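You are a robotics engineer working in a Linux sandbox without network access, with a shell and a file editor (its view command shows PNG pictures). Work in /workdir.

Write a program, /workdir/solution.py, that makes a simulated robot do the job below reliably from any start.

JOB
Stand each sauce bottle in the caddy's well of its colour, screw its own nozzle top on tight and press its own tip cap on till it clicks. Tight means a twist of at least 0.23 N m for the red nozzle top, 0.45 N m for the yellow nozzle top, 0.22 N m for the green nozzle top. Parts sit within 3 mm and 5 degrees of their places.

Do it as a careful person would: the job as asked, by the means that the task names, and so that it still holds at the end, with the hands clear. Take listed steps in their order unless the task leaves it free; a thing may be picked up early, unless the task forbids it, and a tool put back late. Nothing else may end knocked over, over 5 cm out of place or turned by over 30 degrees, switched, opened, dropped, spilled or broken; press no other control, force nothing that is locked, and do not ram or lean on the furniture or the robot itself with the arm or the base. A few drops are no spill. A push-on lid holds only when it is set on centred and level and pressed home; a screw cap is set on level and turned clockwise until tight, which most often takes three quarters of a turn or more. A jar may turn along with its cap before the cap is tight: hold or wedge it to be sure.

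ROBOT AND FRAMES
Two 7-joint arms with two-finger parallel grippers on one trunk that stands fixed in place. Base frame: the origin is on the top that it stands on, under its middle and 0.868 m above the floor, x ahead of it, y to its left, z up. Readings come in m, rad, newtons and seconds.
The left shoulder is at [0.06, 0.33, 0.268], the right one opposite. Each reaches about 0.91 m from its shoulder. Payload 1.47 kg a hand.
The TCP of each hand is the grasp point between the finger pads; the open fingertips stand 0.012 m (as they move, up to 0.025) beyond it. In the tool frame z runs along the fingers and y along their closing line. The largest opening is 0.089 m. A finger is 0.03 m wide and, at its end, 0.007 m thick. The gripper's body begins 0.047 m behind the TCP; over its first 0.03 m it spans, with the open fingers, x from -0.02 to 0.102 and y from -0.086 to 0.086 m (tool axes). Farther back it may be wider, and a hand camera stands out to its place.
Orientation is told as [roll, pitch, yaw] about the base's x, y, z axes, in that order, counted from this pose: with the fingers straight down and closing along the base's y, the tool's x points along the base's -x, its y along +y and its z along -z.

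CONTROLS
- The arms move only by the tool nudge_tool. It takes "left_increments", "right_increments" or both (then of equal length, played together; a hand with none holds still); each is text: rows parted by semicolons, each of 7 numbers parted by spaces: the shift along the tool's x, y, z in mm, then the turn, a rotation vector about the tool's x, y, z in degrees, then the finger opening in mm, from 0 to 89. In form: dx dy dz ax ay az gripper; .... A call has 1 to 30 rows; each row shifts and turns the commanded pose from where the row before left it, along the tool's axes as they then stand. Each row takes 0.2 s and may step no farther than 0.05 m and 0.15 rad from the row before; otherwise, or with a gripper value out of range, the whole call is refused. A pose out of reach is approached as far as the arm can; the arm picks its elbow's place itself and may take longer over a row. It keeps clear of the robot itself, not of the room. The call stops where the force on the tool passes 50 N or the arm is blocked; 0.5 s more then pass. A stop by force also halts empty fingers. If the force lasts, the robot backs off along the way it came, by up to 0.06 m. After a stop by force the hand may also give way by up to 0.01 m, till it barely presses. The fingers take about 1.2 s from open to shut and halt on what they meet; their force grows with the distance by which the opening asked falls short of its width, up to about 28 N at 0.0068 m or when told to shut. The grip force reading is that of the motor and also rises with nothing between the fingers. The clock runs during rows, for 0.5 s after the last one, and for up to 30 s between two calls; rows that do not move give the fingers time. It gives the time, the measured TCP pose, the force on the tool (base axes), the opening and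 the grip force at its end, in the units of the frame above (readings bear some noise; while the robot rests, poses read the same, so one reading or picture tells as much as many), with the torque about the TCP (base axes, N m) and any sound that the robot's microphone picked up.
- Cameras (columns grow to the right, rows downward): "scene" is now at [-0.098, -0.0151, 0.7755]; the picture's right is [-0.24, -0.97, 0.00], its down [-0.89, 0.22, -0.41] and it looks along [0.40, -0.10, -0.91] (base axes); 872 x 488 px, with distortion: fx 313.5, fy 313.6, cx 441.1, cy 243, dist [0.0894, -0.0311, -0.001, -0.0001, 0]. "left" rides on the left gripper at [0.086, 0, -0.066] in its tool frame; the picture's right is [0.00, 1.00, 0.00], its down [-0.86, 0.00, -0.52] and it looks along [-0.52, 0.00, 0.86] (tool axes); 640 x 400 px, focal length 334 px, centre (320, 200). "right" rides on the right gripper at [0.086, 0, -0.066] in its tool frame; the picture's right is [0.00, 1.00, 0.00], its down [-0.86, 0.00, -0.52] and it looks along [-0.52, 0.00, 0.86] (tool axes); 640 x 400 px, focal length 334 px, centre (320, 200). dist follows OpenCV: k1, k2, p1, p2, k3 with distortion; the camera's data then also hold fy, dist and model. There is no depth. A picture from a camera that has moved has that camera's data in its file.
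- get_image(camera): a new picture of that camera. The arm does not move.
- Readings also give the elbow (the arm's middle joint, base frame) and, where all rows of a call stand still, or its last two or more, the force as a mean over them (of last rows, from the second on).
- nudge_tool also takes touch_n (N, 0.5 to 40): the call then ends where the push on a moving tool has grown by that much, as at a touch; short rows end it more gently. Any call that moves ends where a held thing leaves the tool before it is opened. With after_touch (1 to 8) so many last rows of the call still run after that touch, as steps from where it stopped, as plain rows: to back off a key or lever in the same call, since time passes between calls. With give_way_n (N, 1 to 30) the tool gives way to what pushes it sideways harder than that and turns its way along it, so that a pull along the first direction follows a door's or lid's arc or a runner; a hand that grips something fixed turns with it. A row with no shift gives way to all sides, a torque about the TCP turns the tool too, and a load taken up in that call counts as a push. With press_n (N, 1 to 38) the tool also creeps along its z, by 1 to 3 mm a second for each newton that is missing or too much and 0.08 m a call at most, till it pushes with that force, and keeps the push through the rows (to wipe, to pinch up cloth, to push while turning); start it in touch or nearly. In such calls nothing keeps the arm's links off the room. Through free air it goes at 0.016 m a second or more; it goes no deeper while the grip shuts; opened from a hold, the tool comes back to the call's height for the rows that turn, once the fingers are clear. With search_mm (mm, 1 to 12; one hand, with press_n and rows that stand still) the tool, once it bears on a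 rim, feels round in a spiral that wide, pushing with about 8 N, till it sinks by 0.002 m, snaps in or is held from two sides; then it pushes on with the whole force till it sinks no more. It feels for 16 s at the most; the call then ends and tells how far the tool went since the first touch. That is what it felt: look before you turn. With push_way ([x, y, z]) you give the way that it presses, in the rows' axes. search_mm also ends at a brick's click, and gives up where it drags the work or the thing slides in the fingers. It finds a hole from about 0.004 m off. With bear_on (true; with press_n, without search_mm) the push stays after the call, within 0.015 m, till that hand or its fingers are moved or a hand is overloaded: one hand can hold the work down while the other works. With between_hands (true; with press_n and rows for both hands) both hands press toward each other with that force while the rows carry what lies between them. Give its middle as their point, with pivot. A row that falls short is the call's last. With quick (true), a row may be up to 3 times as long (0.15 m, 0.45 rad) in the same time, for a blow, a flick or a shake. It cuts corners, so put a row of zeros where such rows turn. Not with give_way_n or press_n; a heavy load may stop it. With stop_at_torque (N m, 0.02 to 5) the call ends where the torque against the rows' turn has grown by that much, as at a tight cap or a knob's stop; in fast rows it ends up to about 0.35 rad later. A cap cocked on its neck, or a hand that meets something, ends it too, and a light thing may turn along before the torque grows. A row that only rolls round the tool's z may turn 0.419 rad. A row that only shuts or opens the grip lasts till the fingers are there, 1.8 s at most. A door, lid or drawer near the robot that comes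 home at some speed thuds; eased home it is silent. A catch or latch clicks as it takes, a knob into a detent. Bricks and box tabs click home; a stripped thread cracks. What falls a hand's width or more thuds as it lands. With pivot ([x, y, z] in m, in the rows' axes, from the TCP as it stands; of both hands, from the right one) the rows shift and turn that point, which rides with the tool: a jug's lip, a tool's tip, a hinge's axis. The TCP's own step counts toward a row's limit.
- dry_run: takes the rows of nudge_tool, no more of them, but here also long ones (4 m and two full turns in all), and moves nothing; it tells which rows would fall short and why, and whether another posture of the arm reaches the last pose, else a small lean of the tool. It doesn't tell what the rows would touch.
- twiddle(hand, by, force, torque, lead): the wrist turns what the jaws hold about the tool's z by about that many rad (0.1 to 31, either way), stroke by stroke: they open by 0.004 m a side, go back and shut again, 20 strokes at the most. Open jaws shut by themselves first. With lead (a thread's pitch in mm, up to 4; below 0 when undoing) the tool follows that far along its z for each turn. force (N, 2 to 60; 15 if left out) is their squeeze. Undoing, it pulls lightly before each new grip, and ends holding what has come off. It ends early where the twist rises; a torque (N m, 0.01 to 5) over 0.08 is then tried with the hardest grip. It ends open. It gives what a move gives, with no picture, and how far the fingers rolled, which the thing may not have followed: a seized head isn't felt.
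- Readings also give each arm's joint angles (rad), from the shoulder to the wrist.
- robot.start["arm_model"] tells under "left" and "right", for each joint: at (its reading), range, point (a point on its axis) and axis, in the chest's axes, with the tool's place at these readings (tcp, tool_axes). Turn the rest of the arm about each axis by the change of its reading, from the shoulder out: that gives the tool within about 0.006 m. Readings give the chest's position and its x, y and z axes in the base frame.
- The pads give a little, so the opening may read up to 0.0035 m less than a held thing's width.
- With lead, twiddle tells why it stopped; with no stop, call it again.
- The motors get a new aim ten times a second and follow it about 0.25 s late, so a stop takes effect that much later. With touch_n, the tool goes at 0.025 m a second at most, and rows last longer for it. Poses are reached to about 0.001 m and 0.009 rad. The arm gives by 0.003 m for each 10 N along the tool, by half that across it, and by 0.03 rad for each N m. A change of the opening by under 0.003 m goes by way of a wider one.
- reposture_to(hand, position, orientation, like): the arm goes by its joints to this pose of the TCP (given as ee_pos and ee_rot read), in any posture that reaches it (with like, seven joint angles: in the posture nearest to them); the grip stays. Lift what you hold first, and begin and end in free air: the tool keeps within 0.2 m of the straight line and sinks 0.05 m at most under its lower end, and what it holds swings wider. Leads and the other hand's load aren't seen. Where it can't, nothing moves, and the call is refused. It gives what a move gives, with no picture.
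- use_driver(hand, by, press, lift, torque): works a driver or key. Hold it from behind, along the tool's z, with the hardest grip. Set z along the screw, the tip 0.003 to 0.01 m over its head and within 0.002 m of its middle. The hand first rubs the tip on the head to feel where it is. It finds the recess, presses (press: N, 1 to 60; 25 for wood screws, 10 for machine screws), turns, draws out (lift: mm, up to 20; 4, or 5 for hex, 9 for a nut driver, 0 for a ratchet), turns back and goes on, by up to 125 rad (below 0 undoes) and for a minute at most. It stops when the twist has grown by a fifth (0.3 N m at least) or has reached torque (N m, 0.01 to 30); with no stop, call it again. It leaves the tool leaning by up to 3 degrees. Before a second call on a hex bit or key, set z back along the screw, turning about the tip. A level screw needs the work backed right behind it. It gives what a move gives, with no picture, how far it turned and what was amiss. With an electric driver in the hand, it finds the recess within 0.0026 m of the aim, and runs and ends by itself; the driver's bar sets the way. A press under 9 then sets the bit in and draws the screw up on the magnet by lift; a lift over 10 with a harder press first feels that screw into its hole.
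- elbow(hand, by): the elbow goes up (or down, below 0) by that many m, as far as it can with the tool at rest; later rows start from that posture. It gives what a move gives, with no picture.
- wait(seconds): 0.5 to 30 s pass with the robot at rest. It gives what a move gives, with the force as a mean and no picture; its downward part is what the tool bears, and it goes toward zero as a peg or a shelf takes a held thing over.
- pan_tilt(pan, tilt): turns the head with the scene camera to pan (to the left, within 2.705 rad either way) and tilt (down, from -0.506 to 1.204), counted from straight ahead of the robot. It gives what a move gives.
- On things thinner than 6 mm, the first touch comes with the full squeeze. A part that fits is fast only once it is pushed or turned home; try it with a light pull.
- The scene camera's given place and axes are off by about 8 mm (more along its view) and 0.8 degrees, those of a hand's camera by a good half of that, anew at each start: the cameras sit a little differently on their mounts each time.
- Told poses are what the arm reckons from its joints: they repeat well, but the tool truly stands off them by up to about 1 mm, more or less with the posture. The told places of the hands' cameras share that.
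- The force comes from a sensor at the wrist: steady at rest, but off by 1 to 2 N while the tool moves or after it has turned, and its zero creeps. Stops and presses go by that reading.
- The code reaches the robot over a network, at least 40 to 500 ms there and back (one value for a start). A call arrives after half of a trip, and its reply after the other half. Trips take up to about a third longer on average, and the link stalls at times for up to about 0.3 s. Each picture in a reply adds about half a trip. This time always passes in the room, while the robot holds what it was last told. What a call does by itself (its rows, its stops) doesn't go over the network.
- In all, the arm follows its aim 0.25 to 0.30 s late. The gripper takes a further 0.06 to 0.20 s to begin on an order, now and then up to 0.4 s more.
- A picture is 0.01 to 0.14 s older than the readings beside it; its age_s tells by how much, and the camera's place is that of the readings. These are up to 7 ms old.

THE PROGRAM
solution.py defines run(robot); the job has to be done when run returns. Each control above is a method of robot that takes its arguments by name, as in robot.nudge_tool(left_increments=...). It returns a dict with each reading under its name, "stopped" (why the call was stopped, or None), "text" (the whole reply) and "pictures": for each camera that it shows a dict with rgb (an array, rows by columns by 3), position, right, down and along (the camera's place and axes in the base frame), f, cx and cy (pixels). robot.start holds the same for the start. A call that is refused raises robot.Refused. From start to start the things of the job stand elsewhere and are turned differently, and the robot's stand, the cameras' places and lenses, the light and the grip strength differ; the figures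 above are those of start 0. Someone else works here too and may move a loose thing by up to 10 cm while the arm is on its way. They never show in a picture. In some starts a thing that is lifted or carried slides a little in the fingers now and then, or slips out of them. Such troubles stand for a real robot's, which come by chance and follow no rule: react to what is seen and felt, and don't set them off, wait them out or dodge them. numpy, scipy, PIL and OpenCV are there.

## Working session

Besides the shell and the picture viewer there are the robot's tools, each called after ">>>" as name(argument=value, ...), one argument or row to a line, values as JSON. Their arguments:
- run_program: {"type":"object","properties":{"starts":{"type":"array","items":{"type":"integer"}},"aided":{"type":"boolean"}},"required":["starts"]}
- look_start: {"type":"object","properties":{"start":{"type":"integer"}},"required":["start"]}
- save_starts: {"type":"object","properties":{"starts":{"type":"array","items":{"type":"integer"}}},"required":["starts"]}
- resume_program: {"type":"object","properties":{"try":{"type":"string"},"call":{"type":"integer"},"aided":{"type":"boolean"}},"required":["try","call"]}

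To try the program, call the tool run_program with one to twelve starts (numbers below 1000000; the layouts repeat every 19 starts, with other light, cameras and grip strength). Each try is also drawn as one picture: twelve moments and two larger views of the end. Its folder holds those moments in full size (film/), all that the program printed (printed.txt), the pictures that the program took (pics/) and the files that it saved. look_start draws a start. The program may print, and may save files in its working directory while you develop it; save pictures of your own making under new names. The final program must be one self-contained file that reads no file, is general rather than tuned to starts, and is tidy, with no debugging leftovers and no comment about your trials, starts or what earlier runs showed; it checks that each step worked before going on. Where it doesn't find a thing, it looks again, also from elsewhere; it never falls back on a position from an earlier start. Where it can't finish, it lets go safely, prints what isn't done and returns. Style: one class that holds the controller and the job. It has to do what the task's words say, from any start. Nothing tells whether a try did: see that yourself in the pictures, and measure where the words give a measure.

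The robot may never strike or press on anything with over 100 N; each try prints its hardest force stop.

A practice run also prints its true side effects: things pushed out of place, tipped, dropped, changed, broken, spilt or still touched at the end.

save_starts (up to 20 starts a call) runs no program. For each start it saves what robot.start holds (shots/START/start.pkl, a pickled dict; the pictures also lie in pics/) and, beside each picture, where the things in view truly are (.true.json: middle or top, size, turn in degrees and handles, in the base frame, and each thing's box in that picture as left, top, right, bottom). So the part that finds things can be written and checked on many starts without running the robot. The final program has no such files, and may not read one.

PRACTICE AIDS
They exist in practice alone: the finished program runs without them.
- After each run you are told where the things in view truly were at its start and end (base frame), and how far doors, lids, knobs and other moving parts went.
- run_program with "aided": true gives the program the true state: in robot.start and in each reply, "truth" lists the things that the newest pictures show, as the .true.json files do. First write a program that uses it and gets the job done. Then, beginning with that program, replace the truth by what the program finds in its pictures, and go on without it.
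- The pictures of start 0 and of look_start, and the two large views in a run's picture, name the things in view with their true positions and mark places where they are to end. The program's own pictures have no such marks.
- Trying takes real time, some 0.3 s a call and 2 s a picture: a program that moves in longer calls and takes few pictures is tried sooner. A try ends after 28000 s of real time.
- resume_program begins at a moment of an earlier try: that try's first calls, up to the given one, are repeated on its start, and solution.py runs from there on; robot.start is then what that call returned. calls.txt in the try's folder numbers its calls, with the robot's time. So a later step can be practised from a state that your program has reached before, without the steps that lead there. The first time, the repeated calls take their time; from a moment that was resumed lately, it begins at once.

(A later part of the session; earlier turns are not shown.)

```bash
cd /workdir && sed -n 480,960p src/job.py
```

```text
            self.reposture(hand, self.perch[hand])

    def reposture(self, hand, goal, splits=3):
        """Goes straight to a posture by the joints; a step that is refused is done in halves."""
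        tool = self.tool_at(hand, goal)[0]
        angles = Rotation.from_matrix(tool[:3, :3] @ DOWNWARD).as_euler("xyz")
        try:
            stopped = self.command("reposture_to", hand=hand, position=tool[:3, 3].tolist(),
                                   orientation=angles.tolist(), like=goal.tolist())
        except self.robot.Refused:
            if not splits:
                raise
            for q in ((self.joints(hand) + goal) / 2, goal):
                self.reposture(hand, q, splits - 1)
        else:
            if stopped:
                raise RuntimeError(stopped)

    def travel(self, hand, goal):
        """Takes the arm to a posture, above everything on the table."""
        self.rise(hand)
        route = self.route(hand, goal)
        if route is None:
            raise RuntimeError(f"no free way for the {hand} arm")
        for stop in route:
            start = self.joints(hand)
            count = int((np.abs(stop - start) / (1.2, 0.8, 1.2, 1, 1.2, 1.2, 2.5)).max()) + 1
            for q in np.linspace(start, stop, count + 1)[1:]:
                self.reposture(hand, q)
        self.perch[hand] = goal

    def in_reach(self, hand, way):
        """Asks the robot whether it can follow a way down from where it hovers, and back."""
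        here = self.tool(hand)
        down, turn = np.r_[(way.goal[:3, 3] - here[:3, 3]) @ here[:3, :3], 0, 0, 0], way.swing * np.eye(6)[5]
        rows = "; ".join(self.row(step, way.opening) for step in (down, turn, -turn, -down))
        return "fall short" not in self.robot.dry_run(**{hand + "_increments": rows})["text"]

    def hover(self, hand, ways):
        """Goes to the upper end of the best of the ways down that can be followed, and returns that way."""
        load, failure, tried = self.load[hand], "there is no room for the hand", []
        for way in ways:
            if len(tried) < 5 and all(np.abs(way.q - q).max() > 0.5 for q in tried):
                tried.append(way.q)
                try:
                    if np.abs(way.q - self.joints(hand)).max() > 0.02:
                        self.travel(hand, way.q)
                    if self.in_reach(hand, way):
                        return way
                except self.failures as trouble:
                    if self.load[hand] is not load:
                        raise
                    failure = str(trouble)
        raise RuntimeError(failure)

    def park(self, hand):
        """Takes an empty hand up and out to its own side."""
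        arm = self.arms[hand]
        azimuth = 1.1 * arm.side
        goal = pose(arm.shoulder + (0.4 * np.cos(azimuth), 0.4 * np.sin(azimuth), 0.08), facing(azimuth + np.pi))
        if length(goal[:3, 3] - self.tool(hand)[:3, 3]) > 0.05:
            seed = np.array([[azimuth * arm.axes[0, 2], -0.2, 0, 2.1, 0, 1.2, 0]])
            self.travel(hand, self.solve(hand, goal[None], seed, 30)[0][0])

    # ---------------------------------------------------------------- pictures

    def snap(self, camera):
        self.command("wait", seconds=0.5)
        return self.digest(camera, self.robot.get_image(camera=camera)["pictures"][camera])

    def digest(self, camera, picture):
        """Turns a picture into a view: its camera, its colour masks and their edges."""
        lens = np.array([[picture["f"], 0, picture["cx"] - 0.5],
                         [0, picture.get("fy", picture["f"]), picture["cy"] - 0.5], [0, 0, 1]])
        image = picture["rgb"].astype(np.float32) / 255
        if "dist" in picture:
            image = cv2.undistort(image, lens, np.array(picture["dist"], float))
        image = cv2.GaussianBlur(image, (0, 0), 0.7)
        for tolerance in (0.3, 0.12):  # white balance on what is nearly grey
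            pixels = image[::4, ::4].reshape(-1, 3)
            value = pixels.max(1)
            grey = pixels[(np.ptp(pixels, axis=1) < tolerance * value) & (value > 0.25) & (value < 0.95)]
            if len(grey) > 200:
                image = image / np.median(grey / grey.mean(1, keepdims=True), 0)
        hue, saturation, value = cv2.split(cv2.cvtColor(image, cv2.COLOR_RGB2HSV))
        hue = np.where(hue > 270, hue - 360, hue)
        axes = Rotation.from_matrix(np.c_[picture["right"], picture["down"], picture["along"]]).as_matrix()
        view = Record(camera=camera, lens=lens, told=pose(picture["position"], axes), size=hue.shape,
                      masks={}, edges={}, edge_distance={}, brightness=value, grain=self.grain(image),
                      wood=((hue > 22) & (hue < 39) & (saturation > 0.25) & (saturation < 0.6)).astype(np.uint8))
        for colour, (low, high, least, weights) in COLOURS.items():
            mask = ((hue > low) & (hue < high) & (saturation > least) & (saturation * value > 0.05)).astype(np.uint8)
            edges = self.edges(mask, image @ np.float32(weights))
            blank = np.ones(view.size, np.uint8)
            blank[tuple(np.rint(edges[:, ::-1]).astype(int).T)] = 0
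            view.masks[colour], view.edges[colour] = mask, edges
            view.edge_distance[colour] = cv2.distanceTransform(blank, cv2.DIST_L2, 3)
        return view

    @staticmethod
    def grain(image):
        """Two maps that tell for each pixel how clear an edge lies there and, as twice its angle, which way."""
        down, right = np.gradient(cv2.GaussianBlur(np.sqrt(image), (0, 0), 0.6), axis=(0, 1))
        parts = np.array([right ** 2 - down ** 2, 2 * right * down]).sum(3)
        strength = np.sqrt(np.hypot(*parts))
        peak = cv2.dilate(strength, np.ones((5, 5))) + 1e-6
        return parts / peak / (peak + FAINT_EDGE)

    @staticmethod
    def edges(mask, strength):
        """The mask's outline to a fraction of a pixel: where the colour's strength is halfway down."""
        contours = [c[:, 0] for c in cv2.findContours(mask, cv2.RETR_LIST, cv2.CHAIN_APPROX_NONE)[0] if len(c) > 10]
        points = np.vstack(contours + [np.zeros((0, 2), int)])
        points = points[((points > 3) & (points < np.subtract(mask.shape[::-1], 4))).all(1)]
        slopes = np.dstack(np.gradient(cv2.GaussianBlur(mask.astype(np.float32), (0, 0), 1.5))[::-1])
        outward = -slopes[points[:, 1], points[:, 0]]
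        outward /= length(outward)[:, None] + 1e-9
        samples = points[:, None] + np.arange(-2.75, 3.5, 0.5)[:, None] * outward[:, None]
        profiles = map_coordinates(strength, [samples[..., 1], samples[..., 0]], order=1)
        inside, outside = profiles[:, :3].max(1), profiles[:, -3:].min(1)
        shares = (profiles - outside[:, None]) / np.maximum(inside - outside, 1e-3)[:, None]
        offsets = shares.clip(0, 1).sum(1) / 2 - 3
        return (points + offsets[:, None] * outward)[(inside - outside > 0.04) & (np.abs(offsets) < 2.5)]

    def eye(self, view):
        return view.told @ self.mounts.get(view.camera, np.eye(4))

    def project(self, view, points):
        """Pixels of points, and whether each lies in the picture."""
        eye = self.eye(view)
        local = (points - eye[:3, 3]) @ eye[:3, :3] @ view.lens.T
        pixels = local[..., :2] / np.maximum(local[..., 2:], 0.01)
        inside = ((pixels > 4) & (pixels < np.subtract(view.size[::-1], 5))).all(-1)
        return pixels, inside & (local[..., 2] > 0.01)

    def rays(self, view, pixels, eye=None):
        eye = self.eye(view) if eye is None else eye
        rays = np.c_[pixels, np.ones(len(pixels))] @ np.linalg.inv(view.lens).T @ eye[:3, :3].T
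        return eye[:3, 3], rays / length(rays)[:, None]

    def on_level(self, view, pixels, height, eye=None):
        """Where pixels lie on a level plane."""
        origin, rays = self.rays(view, pixels, eye)
        return origin + rays * ((height - origin[2]) / np.minimum(rays[:, 2:], -1e-3))

    def overhead(self, view, mask, height):
        """A mask as a map of a level plane, as far as the view of it is steep."""
        cells = np.dstack(np.indices(MAP_SIZE)) * MAP_CELL + MAP_CORNER
        pixels, inside = self.project(view, np.dstack([cells, np.full(MAP_SIZE, height)]))
        steep = length(cells - view.told[:2, 3]) < 1.3 * (view.told[2, 3] - height)
        return cv2.remap(mask.astype(np.float32), pixels.astype(np.float32), None, cv2.INTER_LINEAR) * (inside & steep)

    def uncertainty(self, view, point):
        """How far off a place that is taken from this view may be."""
        distance = length(point - view.told[:3, 3])
        if view.camera in self.mounts:
            return 0.006 * distance ** 2 / max(view.told[2, 3] - point[2], 0.05)
        return 0.008 + 0.016 * distance if view.camera == "scene" else 0.005 + 0.012 * distance

    # ---------------------------------------------------------------- finding the parts

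    @staticmethod
    def model_shape(kind):
        """A part's sizes, and a table of signed distances from it by radius and height."""
        outline = np.array(OUTLINES[kind]) / 1000
        radius, height = outline.max(0)
        polygon = np.float32(np.vstack([outline, outline[::-1] * (-1, 1)]) * 1000)
        table = [[-cv2.pointPolygonTest(polygon, (1000 * r, 1000 * h), True) / 1000
                  for h in np.arange(-SHAPE_MARGIN, height + SHAPE_MARGIN, SHAPE_CELL)]
                 for r in np.arange(0, radius + SHAPE_MARGIN, SHAPE_CELL)]
        return Record(outline=outline, rims=outline[list(RIMS[kind])], radius=radius, height=height, table=np.array(table))

    def circles(self, part):
        """Points round the part at each corner of its outline."""
        across = np.linalg.svd(part.axis[None])[2][1:]
        outline = self.shapes[part.kind].outline
        ring = np.c_[np.cos(YAWS), np.sin(YAWS)] @ across
        return part.foot + outline[:, 1, None, None] * part.axis + outline[:, 0, None, None] * ring

    def silhouette(self, view, parts):
        mask = np.zeros(view.size, np.uint8)
        for part in parts:
            pixels = self.project(view, self.circles(part))[0].clip(-3000, 3000)
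            for pair in zip(pixels, pixels[1:]):
                cv2.fillConvexPoly(mask, cv2.convexHull(np.int32(16 * np.vstack(pair))), 1, shift=4)
        return mask

    def in_view(self, view, part):
        return self.project(view, self.circles(part))[1].mean()

    def agreement(self, view, parts):
        """From 0 to 1, how well the picture bears out these parts of one colour, as far as it takes them in."""
        mask, colour = self.silhouette(view, parts), parts[0].colour
        outline = (mask - cv2.erode(mask, np.ones((3, 3))))[5:-5, 5:-5] > 0
        if outline.sum() < 12:
            return 0.0
        along_edges = (view.edge_distance[colour][5:-5, 5:-5][outline] < 2.2).mean()
        filled = (cv2.dilate(view.masks[colour], np.ones((3, 3)))[mask > 0]).mean()
        return min(along_edges, filled / 0.9)

    def misses(self, part, origin, rays):
        """The angle by which each ray passes the part; negative where it cuts through it."""
        shape = self.shapes[part.kind]
        depths = rays @ (part.foot + part.axis * shape.height / 2 - origin)
        span = shape.height / 2 + shape.radius
        for _ in range(3):
            tried = depths[:, None] + np.linspace(-span, span, 21)
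            offsets = origin - part.foot + tried[..., None] * rays[:, None]
            along = offsets @ part.axis
            across = np.sqrt(np.maximum((offsets ** 2).sum(2) - along ** 2, 0))
            gaps = map_coordinates(shape.table, np.array([across, along + SHAPE_MARGIN]) / SHAPE_CELL,
                                   order=1, mode="nearest")
            depths = tried[np.arange(len(rays)), gaps.argmin(1)]
            span /= 10
        return gaps.min(1) / np.maximum(depths, 0.02)

    def fit(self, parts, views, motions):
        """Copies of parts of one colour, moved so that their joint outline lies on the edges in the views.
        Each motion is a shift and a turn about the foot, of the size to expect, for all parts or for each."""
        motions = np.broadcast_to(np.reshape(motions, (len(motions), -1, 6)), (len(motions), len(parts), 6))

        def displaced(x):
            return [Record(kind=part.kind, colour=part.colour, foot=part.foot + step[:3], axis=spin(step[3:]) @ part.axis)
                    for part, step in zip(parts, np.tensordot(x, motions, 1))]

        def offsets(some, view, pixels):
            origin, rays = self.rays(view, pixels)
            return view.lens[0, 0] * np.min([self.misses(part, origin, rays) for part in some], 0) + EDGE_LOSS

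        chosen, widest = [], 3.0
        for view in views:
            gate = 3 + view.lens[0, 0] * length(motions[..., :3]).max() / length(parts[-1].foot - view.told[:3, 3])
            mask, pixels = self.silhouette(view, parts), view.edges[parts[0].colour]
            apart = cv2.distanceTransform(mask, cv2.DIST_L2, 3) + cv2.distanceTransform(1 - mask, cv2.DIST_L2, 3)
            pixels = pixels[apart[tuple(np.rint(pixels[:, ::-1]).astype(int).T)] < 1.5 * gate]
            if len(pixels) >= 10:
                chosen.append((view, pixels[::1 + len(pixels) // 250]))
                widest = max(widest, gate)
        if not chosen:
            return displaced(np.zeros(len(motions)))
        return displaced(adjust(lambda x: np.hstack([offsets(displaced(x), *pair) for pair in chosen]),
                                np.ones(len(motions)), np.r_[np.geomspace(widest, 1, 7), 1, 1]))

    def guesses(self, view, part, blob):
        """The likeliest ways for the part to rest on the table and make this blob. Once lost, it may have fallen."""
        shape, pixels = self.shapes[part.kind], np.argwhere(blob)[:, ::-1]
        centre, guesses = pixels.mean(0, keepdims=True), []
        tilts = [] if part.lost_at is None else FALLEN_TILTS[part.kind]
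        for axis in [UP] + [facing(yaw, tilt) @ -UP for tilt in tilts for yaw in YAWS[::2]]:
            middle = 0.4 * shape.height * axis
            height = middle[2] - (shape.outline @ (-length(axis[:2]), axis[2])).min()
            guess = Record(kind=part.kind, colour=part.colour, axis=axis, foot=self.on_level(view, centre, height)[0] - middle)
            if min(length(guess.foot - arm.shoulder) for arm in self.arms.values()) > 0.9:
                break
            for _ in range(2):
                drawn = np.argwhere(self.silhouette(view, [guess]))[:, ::-1]
                if not 0.45 < len(pixels) / (len(drawn) + 1) < 1.6:
                    break
                guess.foot = guess.foot + np.subtract(*self.on_level(view, np.vstack([centre, drawn.mean(0)]), height))
            else:
                if self.caddy_distance(guess.foot + middle) > 0:
                    guesses.append(guess)
        return sorted(guesses, key=lambda guess: -self.overlap(view, guess, blob))[:4]

    def overlap(self, view, part, blob):
        drawn = self.silhouette(view, [part]) > 0
        return (drawn & blob).sum() / (drawn | blob).sum()

    def mistaken(self, view, guess):
        """Whether a guess lies on a larger part of its colour, of which only a bit may be in sight."""
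        larger = [part for part in self.parts.values() if part.colour == guess.colour and part.foot is not None
                  and self.shapes[part.kind].radius > self.shapes[guess.kind].radius]
        drawn = self.silhouette(view, [guess]) > 0
        return (cv2.dilate(self.silhouette(view, larger), np.ones((5, 5)))[drawn] > 0).sum() > 0.8 * drawn.sum()

    def refine(self, view, guess):
        """Fits a part that rests on the table to a view, and scores the result."""
        turn = 0.15 * UP * (abs(guess.axis[2]) < 0.9)
        middle = guess.axis * self.shapes[guess.kind].height / 2
        guess = self.fit([guess], [view], np.vstack([0.005 * np.eye(6)[:2], np.r_[np.cross(middle, turn), turn]]))[0]
        guess.score = self.agreement(view, [guess]) * min(1, self.in_view(view, guess) / 0.7)
        guess.score *= not self.mistaken(view, guess)
        return guess

    def hollow(self, view, cap):
        """Whether the upper end of a standing cap shows its hole."""
        upper = cap.foot * (1, 1, 0) + self.shapes["cap"].height * UP
        pixels = self.project(view, upper + np.multiply.outer((0.002, 0.0068), facing(YAWS)[:, :, 0]))[0]
        inner, outer = map_coordinates(view.brightness, [pixels[..., 1], pixels[..., 0]], order=1).mean(1)
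        return inner < 0.75 * outer

    def sight(self, view, part):
        """Looks for a loose part in a view and takes its place from there where that is the better one.
        Tells whether it was seen."""
        seen = []
        if part.foot is not None and self.in_view(view, part) > 0.3:
            seen = [guess for guess in [self.refine(view, part)] if guess.score > 0.5]
        if not seen or seen[0].score < 0.75 or (part.lost_at is not None and not part.sure):
            _, labels, sizes, _ = cv2.connectedComponentsWithStats(view.masks[part.colour])
            for label in 1 + np.flatnonzero(sizes[1:, cv2.CC_STAT_AREA] > 20):
                for guess in self.guesses(view, part, labels == label):
                    guess = self.refine(view, guess)
                    guess.score = min(guess.score, self.overlap(view, guess, labels == label) + 0.15)
                    if guess.score > 0.8 and (part.foot is None or length(guess.foot - part.foot) < 0.2
                                              or (not part.sure and guess.score > part.score)):
                        seen.append(guess)
        if not seen:
            return False
        found = max(seen, key=lambda guess: guess.score + (0.3 * self.agreement(part.view, [guess]) if part.view else 0))
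        error = self.uncertainty(view, found.foot) / found.score ** 2
        if part.kind == "cap" and part.lost_at is not None:  # its outline does not tell one end from the other
            way_up = part.axis
            if abs(found.axis[2]) > 0.9 and length(found.foot - view.told[:3, 3]) < 0.4:
                way_up = -UP if self.hollow(view, found) else UP
            if found.axis @ way_up < -0.3:
                found.foot, found.axis = found.foot + self.shapes["cap"].height * found.axis, -found.axis
        part.sure = (part.foot is not None and length(found.foot - part.foot) < 2 * (error + part.error)
                     and found.axis @ part.axis > 0.97)
        if not part.sure or error < 1.3 * part.error:
            part.foot, part.axis, part.error, part.score, part.view = found.foot, found.axis, error, found.score, view
        return True

    @staticmethod
    def lose(part, place):
        part.stage, part.foot, part.lost_at, part.sure, part.view = "loose", None, place, False, None

    def notice(self, view):
        """Takes from a view what it shows of the wells, the board and the loose parts; returns those parts."""
        if self.main not in self.mounts:
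            self.wells.update(self.rings(view))
        elif view.camera == self.main:
            wood = np.uint8(self.overhead(view, view.wood, 0.006) > 0.5)
            self.board |= cv2.morphologyEx(wood, cv2.MORPH_OPEN, np.ones((12, 12))) > 0
            if self.board.any():
                self.board_distance = distance_transform_edt(~self.board) * MAP_CELL
        too_small = "cap" if view.camera == "scene" else None
        return [part for part in self.parts.values()
                if part.stage == "loose" and part.kind != too_small and self.sight(view, part)]

    def creases(self, part, eye):
        """Points on the rims and flanks of a part that are seen from a place, and the way each edge runs."""
        shape = self.shapes[part.kind]
        rise = (eye - part.foot) @ part.axis
        front = eye - part.foot - rise * part.axis
        distance = length(front)
        frame = np.array([front / distance, np.cross(part.axis, front / distance), part.axis])
        edges = []  # rows of radius, angle and height, and their changes along the edge
        for radius, height in shape.rims:
            edges += [(radius, angle, height, 0, 1, 0) for angle in np.arange(-np.pi, np.pi, 0.001 / radius)]
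        for low, high in zip(shape.outline, shape.outline[1:]):
            widening, climb = high - low
            for radius, height in np.linspace(low, high, int(length(high - low) / 0.001) + 2)[1:-1]:
                cosine = (radius + widening / (climb + 1e-9) * (rise - height)) / distance
                if abs(cosine) < 1:
                    edges += [(radius, side * np.arccos(cosine), height, widening, 0, climb) for side in (-1, 1)]
        radius, angle, height, outward, around, upward = np.transpose(edges)
        cos, sin = np.cos(angle), np.sin(angle)
        points = np.c_[radius * cos, radius * sin, height]
        ways = np.c_[outward * cos - around * sin, outward * sin + around * cos, upward]
        sights = points + np.linspace(0.01, 0.4, 20)[:, None, None] * ((distance, 0, rise) - points)
        gaps = map_coordinates(shape.table, np.array([length(sights[..., :2]), sights[..., 2] + SHAPE_MARGIN]) / SHAPE_CELL,
                               order=1, mode="nearest")
        seen = gaps.min(0) > -0.0003
        return part.foot + points[seen] @ frame, (ways / length(ways)[:, None])[seen] @ frame

    def contrast(self, view, points, ways):
        """From 0 to 1, how clearly the picture shows an edge through each point that runs the given way."""
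        pixels, inside = self.project(view, points)
        along = self.project(view, points + 0.0005 * ways)[0] - pixels
        angles = 2 * bearing(along)
        cos, sin = (map_coordinates(part, [pixels[..., 1], pixels[..., 0]], order=1) for part in view.grain)
        return -(cos * np.cos(angles) + sin * np.sin(angles)) * inside

    def gauge(self, hand, view):
        """Measures how the load lies between the fingers now: it may have slid or turned there."""
        load, tool = self.load[hand], self.tool(hand)
        pad = np.array([0, 0, 0.01])
        spread = np.array([0.005, 0.001, 0.006, 0.12])  # shifts along the tool's axes, turn about the closing line
        lie = Record(kind=load.part.kind, foot=load.foot, axis=load.axis)
        points, ways = self.creases(lie, (self.eye(view)[:3, 3] - tool[:3, 3]) @ tool[:3, :3])

        def motions(slides):
            turns = spin(slides[:, 3:] * spread[3] * (0, 1, 0))
            return pose(slides[:, :3] * spread[:3] + pad - turns @ pad, turns)

        def costs(slides, count):
            poses, few = tool @ motions(slides.T), slice(None, None, 1 + len(points) // count)
            contrasts = self.contrast(view, moved(poses, points[few]), ways[few] @ poses[:, :3, :3].transpose(0, 2, 1))
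            doubt = 0.05 * np.sqrt(length(slides[[0, 2]].T)) + 0.06 * np.sqrt(np.abs(slides[3]))
            return doubt - contrasts.mean(1)

        trials = self.random.normal(size=(9000, 4)).clip(-3, 3)
        trials[:500] *= (0.1, 1, 0.1, 0.1)
        trials[:3000, 3] *= 0.02
        rough = np.hstack([costs(some.T, 70) for some in np.array_split(trials, 18)])
        best = differential_evolution(costs, [(-3.5, 3.5)] * 4, args=(250,), strategy="randtobest1bin", maxiter=70, tol=0,
                                      init=trials[np.argsort(rough)[:100]], recombination=0.95,
                                      polish=False, vectorized=True, updating="deferred", seed=0)
        motion = motions(best.x[None])[0]
        load.foot, load.axis = moved(motion, load.foot[None])[0] * (1, 0, 1), motion[:3, :3] @ load.axis
        return -best.fun

    # ---------------------------------------------------------------- finding the caddy

    def rings(self, view):
        """The centres of the wells' coloured rings that a view shows."""
        radii = np.hypot(*np.mgrid[-21:22, -21:22]) * MAP_CELL
        bands = [np.abs(radii - RING_RADIUS - apart) < MAP_CELL for apart in (0, -0.007, 0.007)]
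        kernel = np.float32(sum(sign * band / band.sum() for sign, band in zip((1, -1, -1), bands)))
        found = {}
        for colour, mask in view.masks.items():
            match = cv2.filter2D(self.overhead(view, mask, CADDY_HEIGHT), -1, kernel)
            if match.max() > 0.5:
                found[colour] = MAP_CORNER + MAP_CELL * np.array(np.unravel_index(match.argmax(), MAP_SIZE))
        return found

    def ring_offsets(self, view, pixels, centre, eye=None):
        """How far pixels lie from the nearer edge of a ring, in pixels."""
        points = self.on_level(view, pixels, CADDY_HEIGHT, eye)
        apart = np.abs(length(points[:, :2] - centre) - RING_RADIUS) - RING_HALF_WIDTH
        return apart * view.lens[0, 0] / length(points - view.told[:3, 3])

    def ring_pixels(self, view, colour, centre):
        pixels = view.edges[colour]
        return pixels[np.abs(length(self.on_level(view, pixels, CADDY_HEIGHT)[:, :2] - centre) - RING_RADIUS) < 0.007]

    def calibrate(self, views):
        """Finds the wells and the main camera's true mount together, from views from several sides."""
        sightings = [(view, colour, centre) for view in views for colour, centre in self.rings(view).items()]
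        centres = [[centre for _, seen, centre in sightings if seen == colour] for colour in COLOURS]
        if min(map(len, centres)) < 2 or len(sightings) < 7:
            raise RuntimeError("the wells were not seen from enough sides")
        wells = np.array([np.mean(some, 0) for some in centres])
        edges = [(view, self.ring_pixels(view, colour, centre), list(COLOURS).index(colour))
                 for view, colour, centre in sightings]

        def offsets(x):
            return np.hstack([self.ring_offsets(view, pixels, (wells + x[6:].reshape(3, 2))[index],
                                                view.told @ pose(x[:3], spin(x[3:6]))) for view, pixels, index in edges])

        x = adjust(offsets, [0.005] * 3 + [0.01] * 3 + [0.005] * 6, np.geomspace(12, 0.7, 25))
        if np.median(np.abs(offsets(x))) > 0.7:
            raise RuntimeError("the views of the wells disagree")
        self.mounts[self.main] = pose(x[:3], spin(x[3:6]))
        self.wells = dict(zip(COLOURS, wells + x[6:].reshape(3, 2)))

    def track_caddy(self, views):
        """Follows the caddy, with all that stands in it, if it has moved."""
        def carried(points, x):
            return (points - middle) @ spin(x[2] * UP)[:2, :2].T + middle + x[:2]

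        def carry(x):
            self.wells = {colour: carried(centre, x) for colour, centre in self.wells.items()}
            for part in self.parts.values():
                if part.stage in ("set", "home"):
                    part.foot = np.r_[carried(part.foot[:2], x), part.foot[2]]

        pairs = np.array([(self.wells[colour], centre) for colour, centre in max(map(self.rings, views), key=len).items()])
        if len(pairs) >= 2:
            middle, spans = pairs[:, 0].mean(0), pairs[-1] - pairs[0]
            if np.ptp(length(spans)) < 0.005 and length(pairs[:, 1] - pairs[:, 0]).max() > 0.004:
                carry(np.r_[pairs[:, 1].mean(0) - middle, wrapped(bearing(spans[1]) - bearing(spans[0]))])
        middle = np.mean(list(self.wells.values()), 0)
        edges = [(view, self.ring_pixels(view, colour, centre), centre)
                 for view in views for colour, centre in self.wells.items()]

        def offsets(x):
            return np.hstack([self.ring_offsets(view, pixels, carried(centre, x)) for view, pixels, centre in edges])

        x = adjust(offsets, (0.002, 0.002, 0.01), np.geomspace(4, 0.7, 8))
        if (np.abs(offsets(x)) < 1).sum() < 120:
            raise RuntimeError("the caddy is not where it was")
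        carry(x)

    def stack(self, colour):
        """The parts that stand in a well, from the bottom up."""
        return [part for part in self.parts.values() if part.colour == colour and part.stage in ("set", "home")]

    def measure(self, colour, views):
        """Measures a well and what stands in it. The uppermost part may sit higher or lower than thought."""
        self.track_caddy(views)
```

```bash
cd /workdir && sed -n 960,1500p src/job.py
```

```text
        self.track_caddy(views)
        stack = self.stack(colour)
        if stack:
            motions = np.zeros((4, len(stack), 6))
            motions[:3, :, :3] = np.diag([0.003, 0.003, 0.001])[:, None]
            motions[3, -1, 2] = 0.004 * (len(stack) > 1)
            fitted = self.fit(stack, views, motions)
            if max(self.agreement(view, fitted) for view in views) < 0.35:
                raise RuntimeError(f"the {self.name(stack[-1])} is not seen in its place")
            for part, seen in zip(stack, fitted):
                part.foot = seen.foot - UP * (fitted[0].foot[2] - SEAT["bottle"])

    # ---------------------------------------------------------------- looking round

    def view_from(self, hand, goals):
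        """A view from the best of these tool poses."""
        self.park(HANDS[hand == "left"])
        self.hover(hand, self.descents(hand, goals, self.width(hand)))
        return self.snap(hand)

    def look_at(self, point):
        """Looks at a place on the table from above, with the hand turned another way than it is now."""
        for hand in sorted(HANDS, key=lambda hand: length(self.arms[hand].shoulder - point) - 0.3 * (hand == self.main)):
            rotations = facing(heading(self.tool(hand)) + self.random.uniform(1.3, 2 * np.pi - 1.3, 8))
            try:
                self.notice(self.view_from(hand, pose(point * (1, 1, 0) + 0.25 * UP + 0.06 * rotations[:, :, 0], rotations)))
                return
            except self.failures:
                continue

    def search(self, done):
        """Looks over the table from one place after another until `done` says so."""
        if not done():
            self.notice(self.snap("scene"))
        for turn in (np.pi, np.pi / 2, -np.pi / 2):
            for angle, reach in STATIONS:
                for hand in (self.main, self.helper):
                    if done():
                        return True
                    arm = self.arms[hand]
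                    azimuth = angle * arm.side
                    position = arm.shoulder + (reach * np.cos(azimuth), reach * np.sin(azimuth), 0.03)
                    try:
                        self.notice(self.view_from(hand, pose(position, facing(azimuth + turn + 0.3 * FAN))))
                    except self.failures:
                        continue
        return done()

    def find(self, part):
        """Looks for a loose part until two views agree on it: first where it was, then all over the table."""
        for attempt in range(8):
            if part.sure:
                return
            if part.foot is None and (part.lost_at is None or attempt >= 3):
                if not self.search(lambda: part.foot is not None):
                    break
            self.look_at(part.lost_at if part.foot is None else part.foot)
            if attempt % 3 == 2 and part.foot is not None and not part.sure:
                self.lose(part, part.foot)
        if not part.sure:
            raise LookupError(f"the {self.name(part)} was not found")

    def survey(self):
        """Finds the caddy, calibrates the main hand's camera on its rings, and finds the parts."""
        for camera, picture in self.robot.start["pictures"].items():
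            self.notice(self.digest(camera, picture))
        if not self.search(lambda: len(self.wells) == len(COLOURS)):
            raise RuntimeError("the caddy was not found")
        middle = np.mean(list(self.wells.values()), 0)
        self.main, self.helper = sorted(HANDS, key=lambda hand: length(self.arms[hand].shoulder[:2] - middle))
        outward = bearing(middle - self.arms[self.main].shoulder[:2])
        views = []
        for turn, height in ((-2.1, 0.3), (-0.7, 0.23), (0.7, 0.23), (2.1, 0.3)):
            yaw = outward + np.pi + turn
            position = np.r_[middle + 0.04 * facing(yaw)[:2, 0], height]
            views.append(self.view_from(self.main, pose(position, facing(yaw + 0.2 * FAN))))
            self.notice(views[-1])
        self.calibrate(views)
        for view in views:
            self.notice(view)
        self.search(lambda: all(part.foot is not None for part in self.parts.values()))
        for part in self.parts.values():
            if part.foot is not None and part.error > 0.01:
                self.look_at(part.foot)

    # ---------------------------------------------------------------- picking and placing

    @staticmethod
    def name(part):
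        return f"{part.colour} {NAMES[part.kind]}"

    def room_for(self, part):
        """The opening with which the fingers go round a part."""
        return 2 * self.shapes[part.kind].radius + 0.02

    def grasps(self, part, leans):
        """Tool poses that pinch a part across its axis, with the fingertips clear of the table."""
        yaws = YAWS if abs(part.axis[2]) > 0.9 else bearing(part.axis) + np.array([0, np.pi])
        rotations = facing(*(grid.ravel() for grid in np.meshgrid(yaws, leans)))
        tip = fingertip(2 * self.shapes[part.kind].radius)
        pinch = (PINCH if part.axis[2] > 0.9 else FALLEN_PINCH)[part.kind]
        positions = part.foot + pinch * part.axis - rotations[:, :, 2] * (tip - 0.014)
        lowest = positions[:, 2] + rotations[:, 2, 2] * tip - 0.015 * np.abs(rotations[:, 2, 0])
        return pose(positions + np.maximum(0.003 - lowest, 0)[:, None] * UP, rotations)

    @staticmethod
    def standable(kind, lean):
        low, high, tilt = STANDING[kind]
        return low - tilt <= lean <= high + tilt

    @staticmethod
    def mountable(kind, lean):
        """Whether a part that is upright at this lean of the hand can be put in its place from that grasp."""
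        return STANDING[kind][0] <= lean <= STANDING[kind][1] if kind == "bottle" else abs(lean) < 0.1

    def ways_to(self, hand, part, to_mount):
        """Ways to a grasp of a part, the best first; if it is to be mounted, only grasps that allow that."""
        def lean(goal):
            return pitch(part.axis @ goal[:3, :3])

        goals = [goal for goal in self.grasps(part, LEANS) if not to_mount or self.mountable(part.kind, lean(goal))]
        ways = self.descents(hand, np.array(goals), self.room_for(part), skip=[part]) if goals else []
        return sorted(ways, key=lambda way: way.cost + 1.5 * abs(lean(way.goal))
                      + 5 * (not self.standable(part.kind, lean(way.goal))))

    def placings(self, hand, foot, yaws=YAWS):
        """Tool poses that stand the load upright with its foot at a place."""
        load = self.load[hand]
        rotations = facing(yaws, pitch(load.axis))
        return pose(foot - rotations @ load.foot, rotations)

    def restings(self, hand, spot, yaws=YAWS):
        """Tool poses that put the load on the table: upright if the grasp allows that, or else on its side."""
        load = self.load[hand]
        kind, lean = load.part.kind, pitch(load.axis)
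        if not self.standable(kind, lean):
            lean -= np.sign(lean) * np.pi / 2
        lean = np.clip(lean, *STANDING[kind][:2])
        points = self.circles(Record(kind=kind, foot=load.foot, axis=load.axis)).reshape(-1, 3)
        gripper, upward = self.hand_balls(self.width(hand)), facing(0, lean)[2]
        lowest = min((points @ upward).min(), (gripper[:, :3] @ upward - gripper[:, 3]).min() - 0.001)
        rotations = facing(yaws, lean)
        return pose((spot - rotations @ points.mean(0)) * (1, 1, 0) - lowest * UP, rotations)

    def pick(self, hand, part, way):
        """Takes a loose part, if it is still where the way down leads. Tells whether it did."""
        planned, axis = part.foot, part.axis
        opening = self.room_for(part)
        gripper = self.hand_balls(opening)
        self.grip(hand, opening)
        above = self.hovering(way.goal, gripper, self.circles(part)[..., 2].max() + 0.012)
        for stop in (None, above) if way.hover[2, 3] - above[2, 3] > 0.04 else (above,):
            if stop is not None:
                self.glide(hand, shifted(stop, part.foot - planned))
            view = self.snap(hand)
            if not any(part is seen for seen in self.notice(view)) and self.in_view(view, part) > 0.6:
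                self.lose(part, part.foot)
            if part.foot is None or length(part.foot - planned) > 0.012 or part.axis @ axis < 0.99:
                return False
            goal = shifted(way.goal, part.foot - planned)
            line = np.linspace(self.tool(hand), goal, 6)
            postures = self.solve(hand, line, np.linspace(self.joints(hand), way.low_q, 6), 8)[0]
            if self.clearance(hand, postures, gripper, skip=[part]).min() < -0.002:
                return False
        if length(shifted(above, part.foot - planned)[:2, 3] - self.tool(hand)[:2, 3]) > 0.002:
            self.glide(hand, shifted(above, part.foot - planned))
        blocked = self.glide(hand, goal, step=0.005, touch=4) and self.tool(hand)[2, 3] > goal[2, 3] + 0.004
        if not blocked:
            self.settle(hand, goal)
            self.grip(hand, 0)
        if blocked or not -0.005 < self.width(hand) - 2 * self.shapes[part.kind].radius < 0.003:
            self.grip(hand, opening)
            self.lose(part, part.foot)
            return False
        tool = self.tool(hand)
        self.load[hand] = Record(part=part, foot=(part.foot - tool[:3, 3]) @ tool[:3, :3] * (1, 0, 1),
                                 axis=part.axis @ tool[:3, :3] * (1, 0, 1))
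        part.stage, part.foot = "held", None
        self.rise(hand)
        return True

    def take(self, part, hands, to_mount, limit=np.inf):
        """Picks a loose part up with the first of the hands that has a way to it; returns that hand or None."""
        for _ in range(6):
            self.find(part)
            for hand in hands:
                self.park(HANDS[hand == "left"])
                self.rise(hand)
                try:
                    way = self.hover(hand, [way for way in self.ways_to(hand, part, to_mount) if way.effort < limit])
                    break
                except self.failures:
                    continue
            else:
                return None
            if self.pick(hand, part, way):
                return hand
        raise RuntimeError(f"the {self.name(part)} could not be picked up")

    def release(self, hand, stage):
        """Lets go of the load where it is and lifts the hand off it."""
        load, tool = self.load[hand], self.tool(hand)
        part, foot, axis = load.part, moved(tool, load.foot[None])[0], tool[:3, :3] @ load.axis
        self.load[hand] = None
        if stage != "loose":
            part.stage, part.foot, part.axis, part.error = stage, foot, UP, 0.001
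        elif axis[2] > 0.995 and foot[2] < 0.004:
            part.stage, part.foot, part.axis, part.error, part.view = stage, foot * (1, 1, 0), UP, 0.003, None
        else:
            self.lose(part, foot)
            part.axis = axis
        self.grip(hand, self.room_for(part))
        self.rise(hand, 0.21)

    def open_spots(self):
        """Open places on the table that are easy for the main hand, the best first."""
        shoulder, wells = self.arms[self.main].shoulder, np.array(list(self.wells.values()))
        spots = np.dstack(np.meshgrid(np.arange(shoulder[0], wells[:, 0].max() + 0.03, 0.015),
                                      shoulder[1] + np.arange(-0.4, 0.5, 0.015), 0)).reshape(-1, 3)
        room = [self.caddy_distance(spots) - 0.04, self.on_map(self.board_distance, spots) + 0.03,
                length(spots) - 0.1, length(spots[:, :2] - shoulder[:2]) - 0.18,
                length(spots[:, :2] - self.arms[self.helper].shoulder[:2]) - 0.18]
        for part in self.parts.values():
            if part.foot is not None:
                margin = {"bottle": 0.07, "top": 0.02, "cap": 0.01}[part.kind]
                room.append(cdist(spots[:, :2], self.circles(part).mean(1)[:, :2]).min(1) - margin)
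        merit = np.minimum(np.min(room, 0), 0.08) - 0.03 * length(spots - self.tool(self.main)[:3, 3])
        if any(load and load.part.kind == "bottle" for load in self.load.values()):
            merit -= 0.05 * (self.arms[self.helper].side * (spots[:, 1] - wells[:, 1].mean()) > 0)
        best = []
        for spot in spots[np.argsort(-merit)]:
            if len(best) < 8 and all(length(spot - other) > 0.06 for other in best):
                best.append(spot)
        return best

    def set_down(self, hand):
        """Puts the load on an open spot of the table."""
        part = self.load[hand].part
        self.rise(hand)
        for spot in self.open_spots():
            ways = self.descents(hand, self.restings(hand, spot), self.room_for(part))
            if not ways:
                continue
            self.hover(hand, ways)
            view = self.snap(hand)
            self.gauge(hand, view)
            self.notice(view)
            if any(other.foot is not None and length(other.foot - spot) < 0.06 for other in self.parts.values()):
                continue
            goal = self.restings(hand, spot, heading(self.tool(hand)))
            self.glide(hand, shifted(goal, 0.02 * UP))
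            if self.glide(hand, shifted(goal, -0.012 * UP), step=0.003, touch=3):
                self.release(hand, "loose")
                return
        raise RuntimeError(f"there is no place to set the {self.name(part)} down")

    def unload(self):
        for hand in HANDS:
            if self.load[hand]:
                self.set_down(hand)

    def relay(self, part):
        """Puts a loose part where the main hand can take it from above; if it is hemmed in, a neighbour instead."""
        self.unload()
        self.find(part)
        near = [other for other in self.parts.values()
                if other.stage == "loose" and other.foot is not None and length(other.foot - part.foot) < 0.2]
        for other in sorted(near, key=lambda other: length(other.foot - part.foot)):
            hand = self.take(other, (self.main, self.helper), False)
            if hand:
                return self.set_down(hand)
        raise RuntimeError(f"neither hand can get at the {self.name(part)}")

    def awkward(self, order):
        """The first top or cap that will not be easy to take from above when its turn comes."""
        feet = [(part, part.foot) for part in self.parts.values()]
        try:
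            for part in (self.parts[kind, colour] for colour in order for kind in OUTLINES):
                if part.kind != "bottle" and part.stage == "loose" and part.foot is not None:
                    if not any(way.effort < EASY - 0.3 for way in self.ways_to(self.main, part, True)):
                        return part
                part.foot = np.r_[self.wells[part.colour], SEAT[part.kind]]
            return None
        finally:
            for part, foot in feet:
                part.foot = foot

    # ---------------------------------------------------------------- the steps of the job

    def fetch(self, part):
        """Gets a part into the main hand, in a grasp from which it can be mounted."""
        load = self.load[self.main]
        if load and load.part is part and self.mountable(part.kind, pitch(load.axis)):
            return
        self.unload()
        for attempt in range(5):
            if self.take(part, [self.main], True, np.inf if attempt or part.kind == "bottle" else EASY):
                return
            self.relay(part)
        raise RuntimeError(f"the {self.name(part)} is hard to get at")

    def two_views(self, hand, place):
        """Two views from over a place: with the hand pointing down and turned aside, then from where it is now."""
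        q, here, views = self.joints(hand), self.tool(hand), []
        turns = (-1.4, 1.4) if here[2, 2] < -0.98 else (-1.4, -0.7, 0, 0.7, 1.4)
        try:
            views.append(self.view_from(hand, pose(np.r_[place[:2], here[2, 3]], facing(heading(here) + np.array(turns)))))
        except self.failures:
            if not self.load[hand]:
                raise
        self.travel(hand, q)
        return views + [self.snap(hand)]

    def line_up(self, part, height, swing=0.0):
        """Brings the held part over its place, measures both, and returns the tool pose
        that puts its foot there at the given height."""
        hand, colour = self.main, part.colour

        def seat():
            stack = self.stack(colour)
            return np.r_[stack[-1].foot[:2] if stack else self.wells[colour], height]

        for _ in range(4):
            self.rise(hand)
            level = 0.2 if part.kind == "bottle" else 0.22
            way = self.hover(hand, self.descents(hand, self.placings(hand, seat()), self.room_for(part), level,
                                                 self.stack(colour), swing=swing))
            views = self.two_views(hand, seat())
            self.gauge(hand, views[-1])
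            if not self.mountable(part.kind, pitch(self.load[hand].axis)):
                raise RuntimeError(f"the {self.name(part)} has turned in the fingers")
            self.measure(colour, views)
            goal = self.placings(hand, seat(), heading(way.goal))
            if length(goal[:2, 3] - way.goal[:2, 3]) < 0.01 and goal[:3, 2] @ way.goal[:3, 2] > 0.99:
                return goal
        raise RuntimeError(f"the {self.name(part)} could not be lined up")

    def feel(self, hand):
        """Presses the load lightly on what it has touched. Returns the level direction from its axis
        to that spot, or None if the load has slid past it."""
        def wrench():
            self.command("wait", seconds=0.5)
            return np.array([self.now[hand + "_force"], self.now[hand + "_ft_torque"]])

        unloaded = wrench()
        self.shift(hand, -0.003 * UP)
        force, torque = wrench() - unloaded
        if force[2] < 1.5:
            return None
        torque -= np.cross(self.tool(hand)[:3, :3] @ self.load[hand].foot, force)
        self.shift(hand, 0.004 * UP)
        return np.cross(UP, torque) / max(length(torque[:2]), 1e-6)

    def insert(self, goal, depth):
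        """Lowers the load through the last `depth` to a touch. If it lands on a rim instead, it is tried again
        a little to the side: away from the rim of a well, toward that of a neck or spout. Tells whether it went in."""
        hand = self.main
        aside = -0.002 if self.load[hand].part.kind == "bottle" else 0.0013
        self.settle(hand, shifted(goal, (depth + 0.012) * UP))
        for _ in range(6):
            self.shift(hand, (goal[2, 3] - 0.004 - self.tool(hand)[2, 3]) * UP, step=0.002, touch=3)
            landed = self.tool(hand)[:3, 3] - goal[:3, 3]
            if landed[2] < 0.5 * depth:
                return True
            side = self.feel(hand)
            if side is not None:
                self.settle(hand, shifted(goal, landed + aside * side + 0.005 * UP))
        return False

    def stand_bottle(self, bottle):
        self.fetch(bottle)
        if not self.insert(self.line_up(bottle, SEAT["bottle"]), CADDY_HEIGHT - SEAT["bottle"]):
            raise RuntimeError(f"the {self.name(bottle)} did not go into its well")
        self.release(self.main, "home")
        bottle.foot[2] = SEAT["bottle"]

    def set_top(self, top):
        """Sets a top on its bottle's neck and starts the thread."""
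        hand = self.main
        self.fetch(top)
        if not self.insert(self.line_up(top, THREAD_START, swing=1.2), 0.007):
            raise RuntimeError(f"the {self.name(top)} did not go onto the neck")
        self.nudge(hand, [(0, 0, 0, 0, 0, 0.12)] * 10, press_n=7, stop_at_torque=0.15)
        self.shift(hand, 0.003 * UP)
        self.release(hand, "set")

    def ways_to_turn(self, colour, swing, helper_posture=None):
        """The main hand's ways down to a top that sits on its bottle, with room to turn it."""
        bottle, top = self.stack(colour)
        goals = pose(np.r_[bottle.foot[:2], top.foot[2] + 0.025], facing(YAWS))
        return self.descents(self.main, goals, 0.056, 0.23, [bottle, top], helper_posture, swing + 0.2)

    def hold_bottle(self, colour):
        """Holds a bottle from the side with the helping hand, so that the main hand has room above it.
        Returns how far the main hand can turn there."""
        helper = self.helper
        bottle, top = self.stack(colour)
        self.rise(self.main, 0.38)
        rotations = facing(*(grid.ravel() for grid in np.meshgrid(np.linspace(-np.pi, np.pi, 36, False), (1.48, 1.42))))
        goals = pose(np.r_[bottle.foot[:2], 0.104] - 0.008 * rotations[:, :, 2], rotations)
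        holds = []
        for hold in self.descents(helper, goals, 0.074, 0.2, [bottle, top]):
            if len(holds) < 8 and all(np.abs(hold.low_q - other.low_q).max() > 0.25 for other in holds):
                holds.append(hold)
        for swing in (1.5, 1.05):
            for hold in holds:
                if self.ways_to_turn(colour, swing, hold.low_q):
                    self.grip(helper, 0.074)
                    self.hover(helper, [hold])
                    self.glide(helper, shifted(hold.goal, 0.012 * UP))
                    self.glide(helper, hold.goal, step=0.004, touch=4)
                    self.settle(helper, hold.goal)
                    self.grip(helper, 0)
                    if abs(self.width(helper) - 2 * self.shapes["bottle"].radius + 0.001) > 0.004:
                        raise RuntimeError(f"the {self.name(bottle)} was not gripped")
                    return swing
        raise RuntimeError(f"there is no room to hold the {self.name(bottle)}")

    def twist(self, hand):
        return self.now[hand + "_ft_torque"][2]

    def tighten(self, top):
        """Screws a top down stroke by stroke, and then tight in small steps, while its bottle is held."""
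        hand, colour = self.main, top.colour
        wanted = 1.4 * TIGHT[colour] + 0.05
        swing = self.hold_bottle(colour)
        way = self.hover(hand, self.ways_to_turn(colour, swing) or self.ways_to_turn(colour, swing - 0.2))
        swing = way.swing - 0.2
        self.grip(hand, 0.056)
        self.measure(colour, [self.snap(hand)])
        off_centre = np.r_[self.wells[colour] - self.stack(colour)[0].foot[:2], 0]
        if length(off_centre) > 0.0012:
            self.settle(self.helper, shifted(self.tool(self.helper), off_centre))
            self.measure(colour, [self.snap(hand)])
        start = pose(top.foot + 0.025 * UP, way.goal[:3, :3])
        self.glide(hand, shifted(start, 0.022 * UP))
        self.glide(hand, start, step=0.005, touch=4)
        self.settle(hand, start)
        unloaded, snug = self.twist(hand), False
        self.grip(hand, 0)
        for _ in range(int(22 / swing)):
            if abs(self.width(hand) - 2 * self.shapes["top"].radius + 0.001) > 0.004:
                raise RuntimeError(f"the {self.name(top)} was not gripped")

            def turned():
                return wrapped(bearing(start[:2, 0]) - bearing(self.tool(hand)[:2, 0]))

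            if not snug:
                step = np.array([0, 0, THREAD_PITCH / (2 * np.pi), 0, 0, 1]) * 0.15
                snug = bool(self.nudge(hand, [step] * round(swing / 0.15), stop_at_torque=0.15))
            for _ in range(40 * snug):
                if self.twist(hand) - unloaded >= wanted or turned() > swing + 0.15:
                    break
                self.nudge(hand, [(0, 0, 0, 0, 0, 0.035)])
            if self.twist(hand) - unloaded >= wanted:
                print(f"The {self.name(top)} took a twist of {self.twist(hand) - unloaded:.2f} N m.")
                return
            self.nudge(hand, [0.056] + [(0, 0, 0, 0, 0, -turned() / 5)] * 5 + [0])
        raise RuntimeError(f"the {self.name(top)} does not get tight")

    def screw_top(self, top):
        if top.stage != "set":
            self.set_top(top)
        try:
            self.tighten(top)
        finally:
            self.grip(self.main, 0.056)
            self.rise(self.main, 0.38)
            self.grip(self.helper, 0.074)
            self.rise(self.helper, 0.2)
            self.park(self.helper)
        top.stage, top.foot[2] = "home", SEAT["top"]

    def press_cap(self, cap):
        hand = self.main
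        self.fetch(cap)
        goal = self.line_up(cap, SEAT["cap"])
        self.clicked = False
        if not self.insert(goal, 0.016):
            raise RuntimeError(f"the {self.name(cap)} did not go onto the spout")
        touched, unloaded, pushed = self.tool(hand)[:3, 3], self.now[hand + "_force"][2], 0
        while not self.clicked and pushed < 0.016 and self.now[hand + "_force"][2] - unloaded < 21:
            self.shift(hand, (touched - self.tool(hand)[:3, 3]) * (0.6, 0.6, 0) - 0.0015 * UP)
            pushed += 0.0015
        self.shift(hand, 0.8 * pushed * UP)
        if not self.clicked:
            raise RuntimeError(f"the {self.name(cap)} did not click")
        self.release(hand, "home")
        cap.foot[2] = SEAT["cap"]

    def clear_hands(self):
        """Puts down what is carried, opens the hands and takes them out of the way."""
        self.unload()
        for hand in (self.main, self.helper):
            if self.opening[hand] == 0:
                self.grip(hand, min(self.width(hand) + 0.02, FULL_OPENING))
            self.park(hand)

    def persist(self, step, *arguments, tries=6):
        """Tries a step until it works, every other time with cleared hands; tells whether it did."""
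        for attempt in range(tries):
            try:
                if attempt and attempt % 2 == 0:
                    self.clear_hands()
                step(*arguments)
                return True
            except (LookupError, *self.failures) as trouble:
                print(f"Trouble: {trouble}.")
                if isinstance(trouble, LookupError):
                    break
        return False

    def assemble(self, colour):
        for kind, step in (("bottle", self.stand_bottle), ("top", self.screw_top), ("cap", self.press_cap)):
            part = self.parts[kind, colour]
            if part.stage != "home" and not self.persist(step, part):
                self.persist(self.clear_hands, tries=2)
                return

    def run(self):
        if self.persist(self.survey, tries=3):
            helper = self.arms[self.helper].shoulder[:2]
            order = sorted(COLOURS, key=lambda colour: -length(self.wells[colour] - helper))
            for _ in range(6):
                part = self.awkward(order)
                if part is None or not self.persist(self.relay, part, tries=2):
                    break
            for colour in 2 * order:
                self.assemble(colour)
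        self.persist(self.clear_hands, tries=2)
        undone = [self.name(part) for part in self.parts.values() if part.stage != "home"]
        print("Not done: " + ", ".join(undone) + "." if undone else "All done.")


def run(robot):
    SauceBottleJob(robot).run()
```

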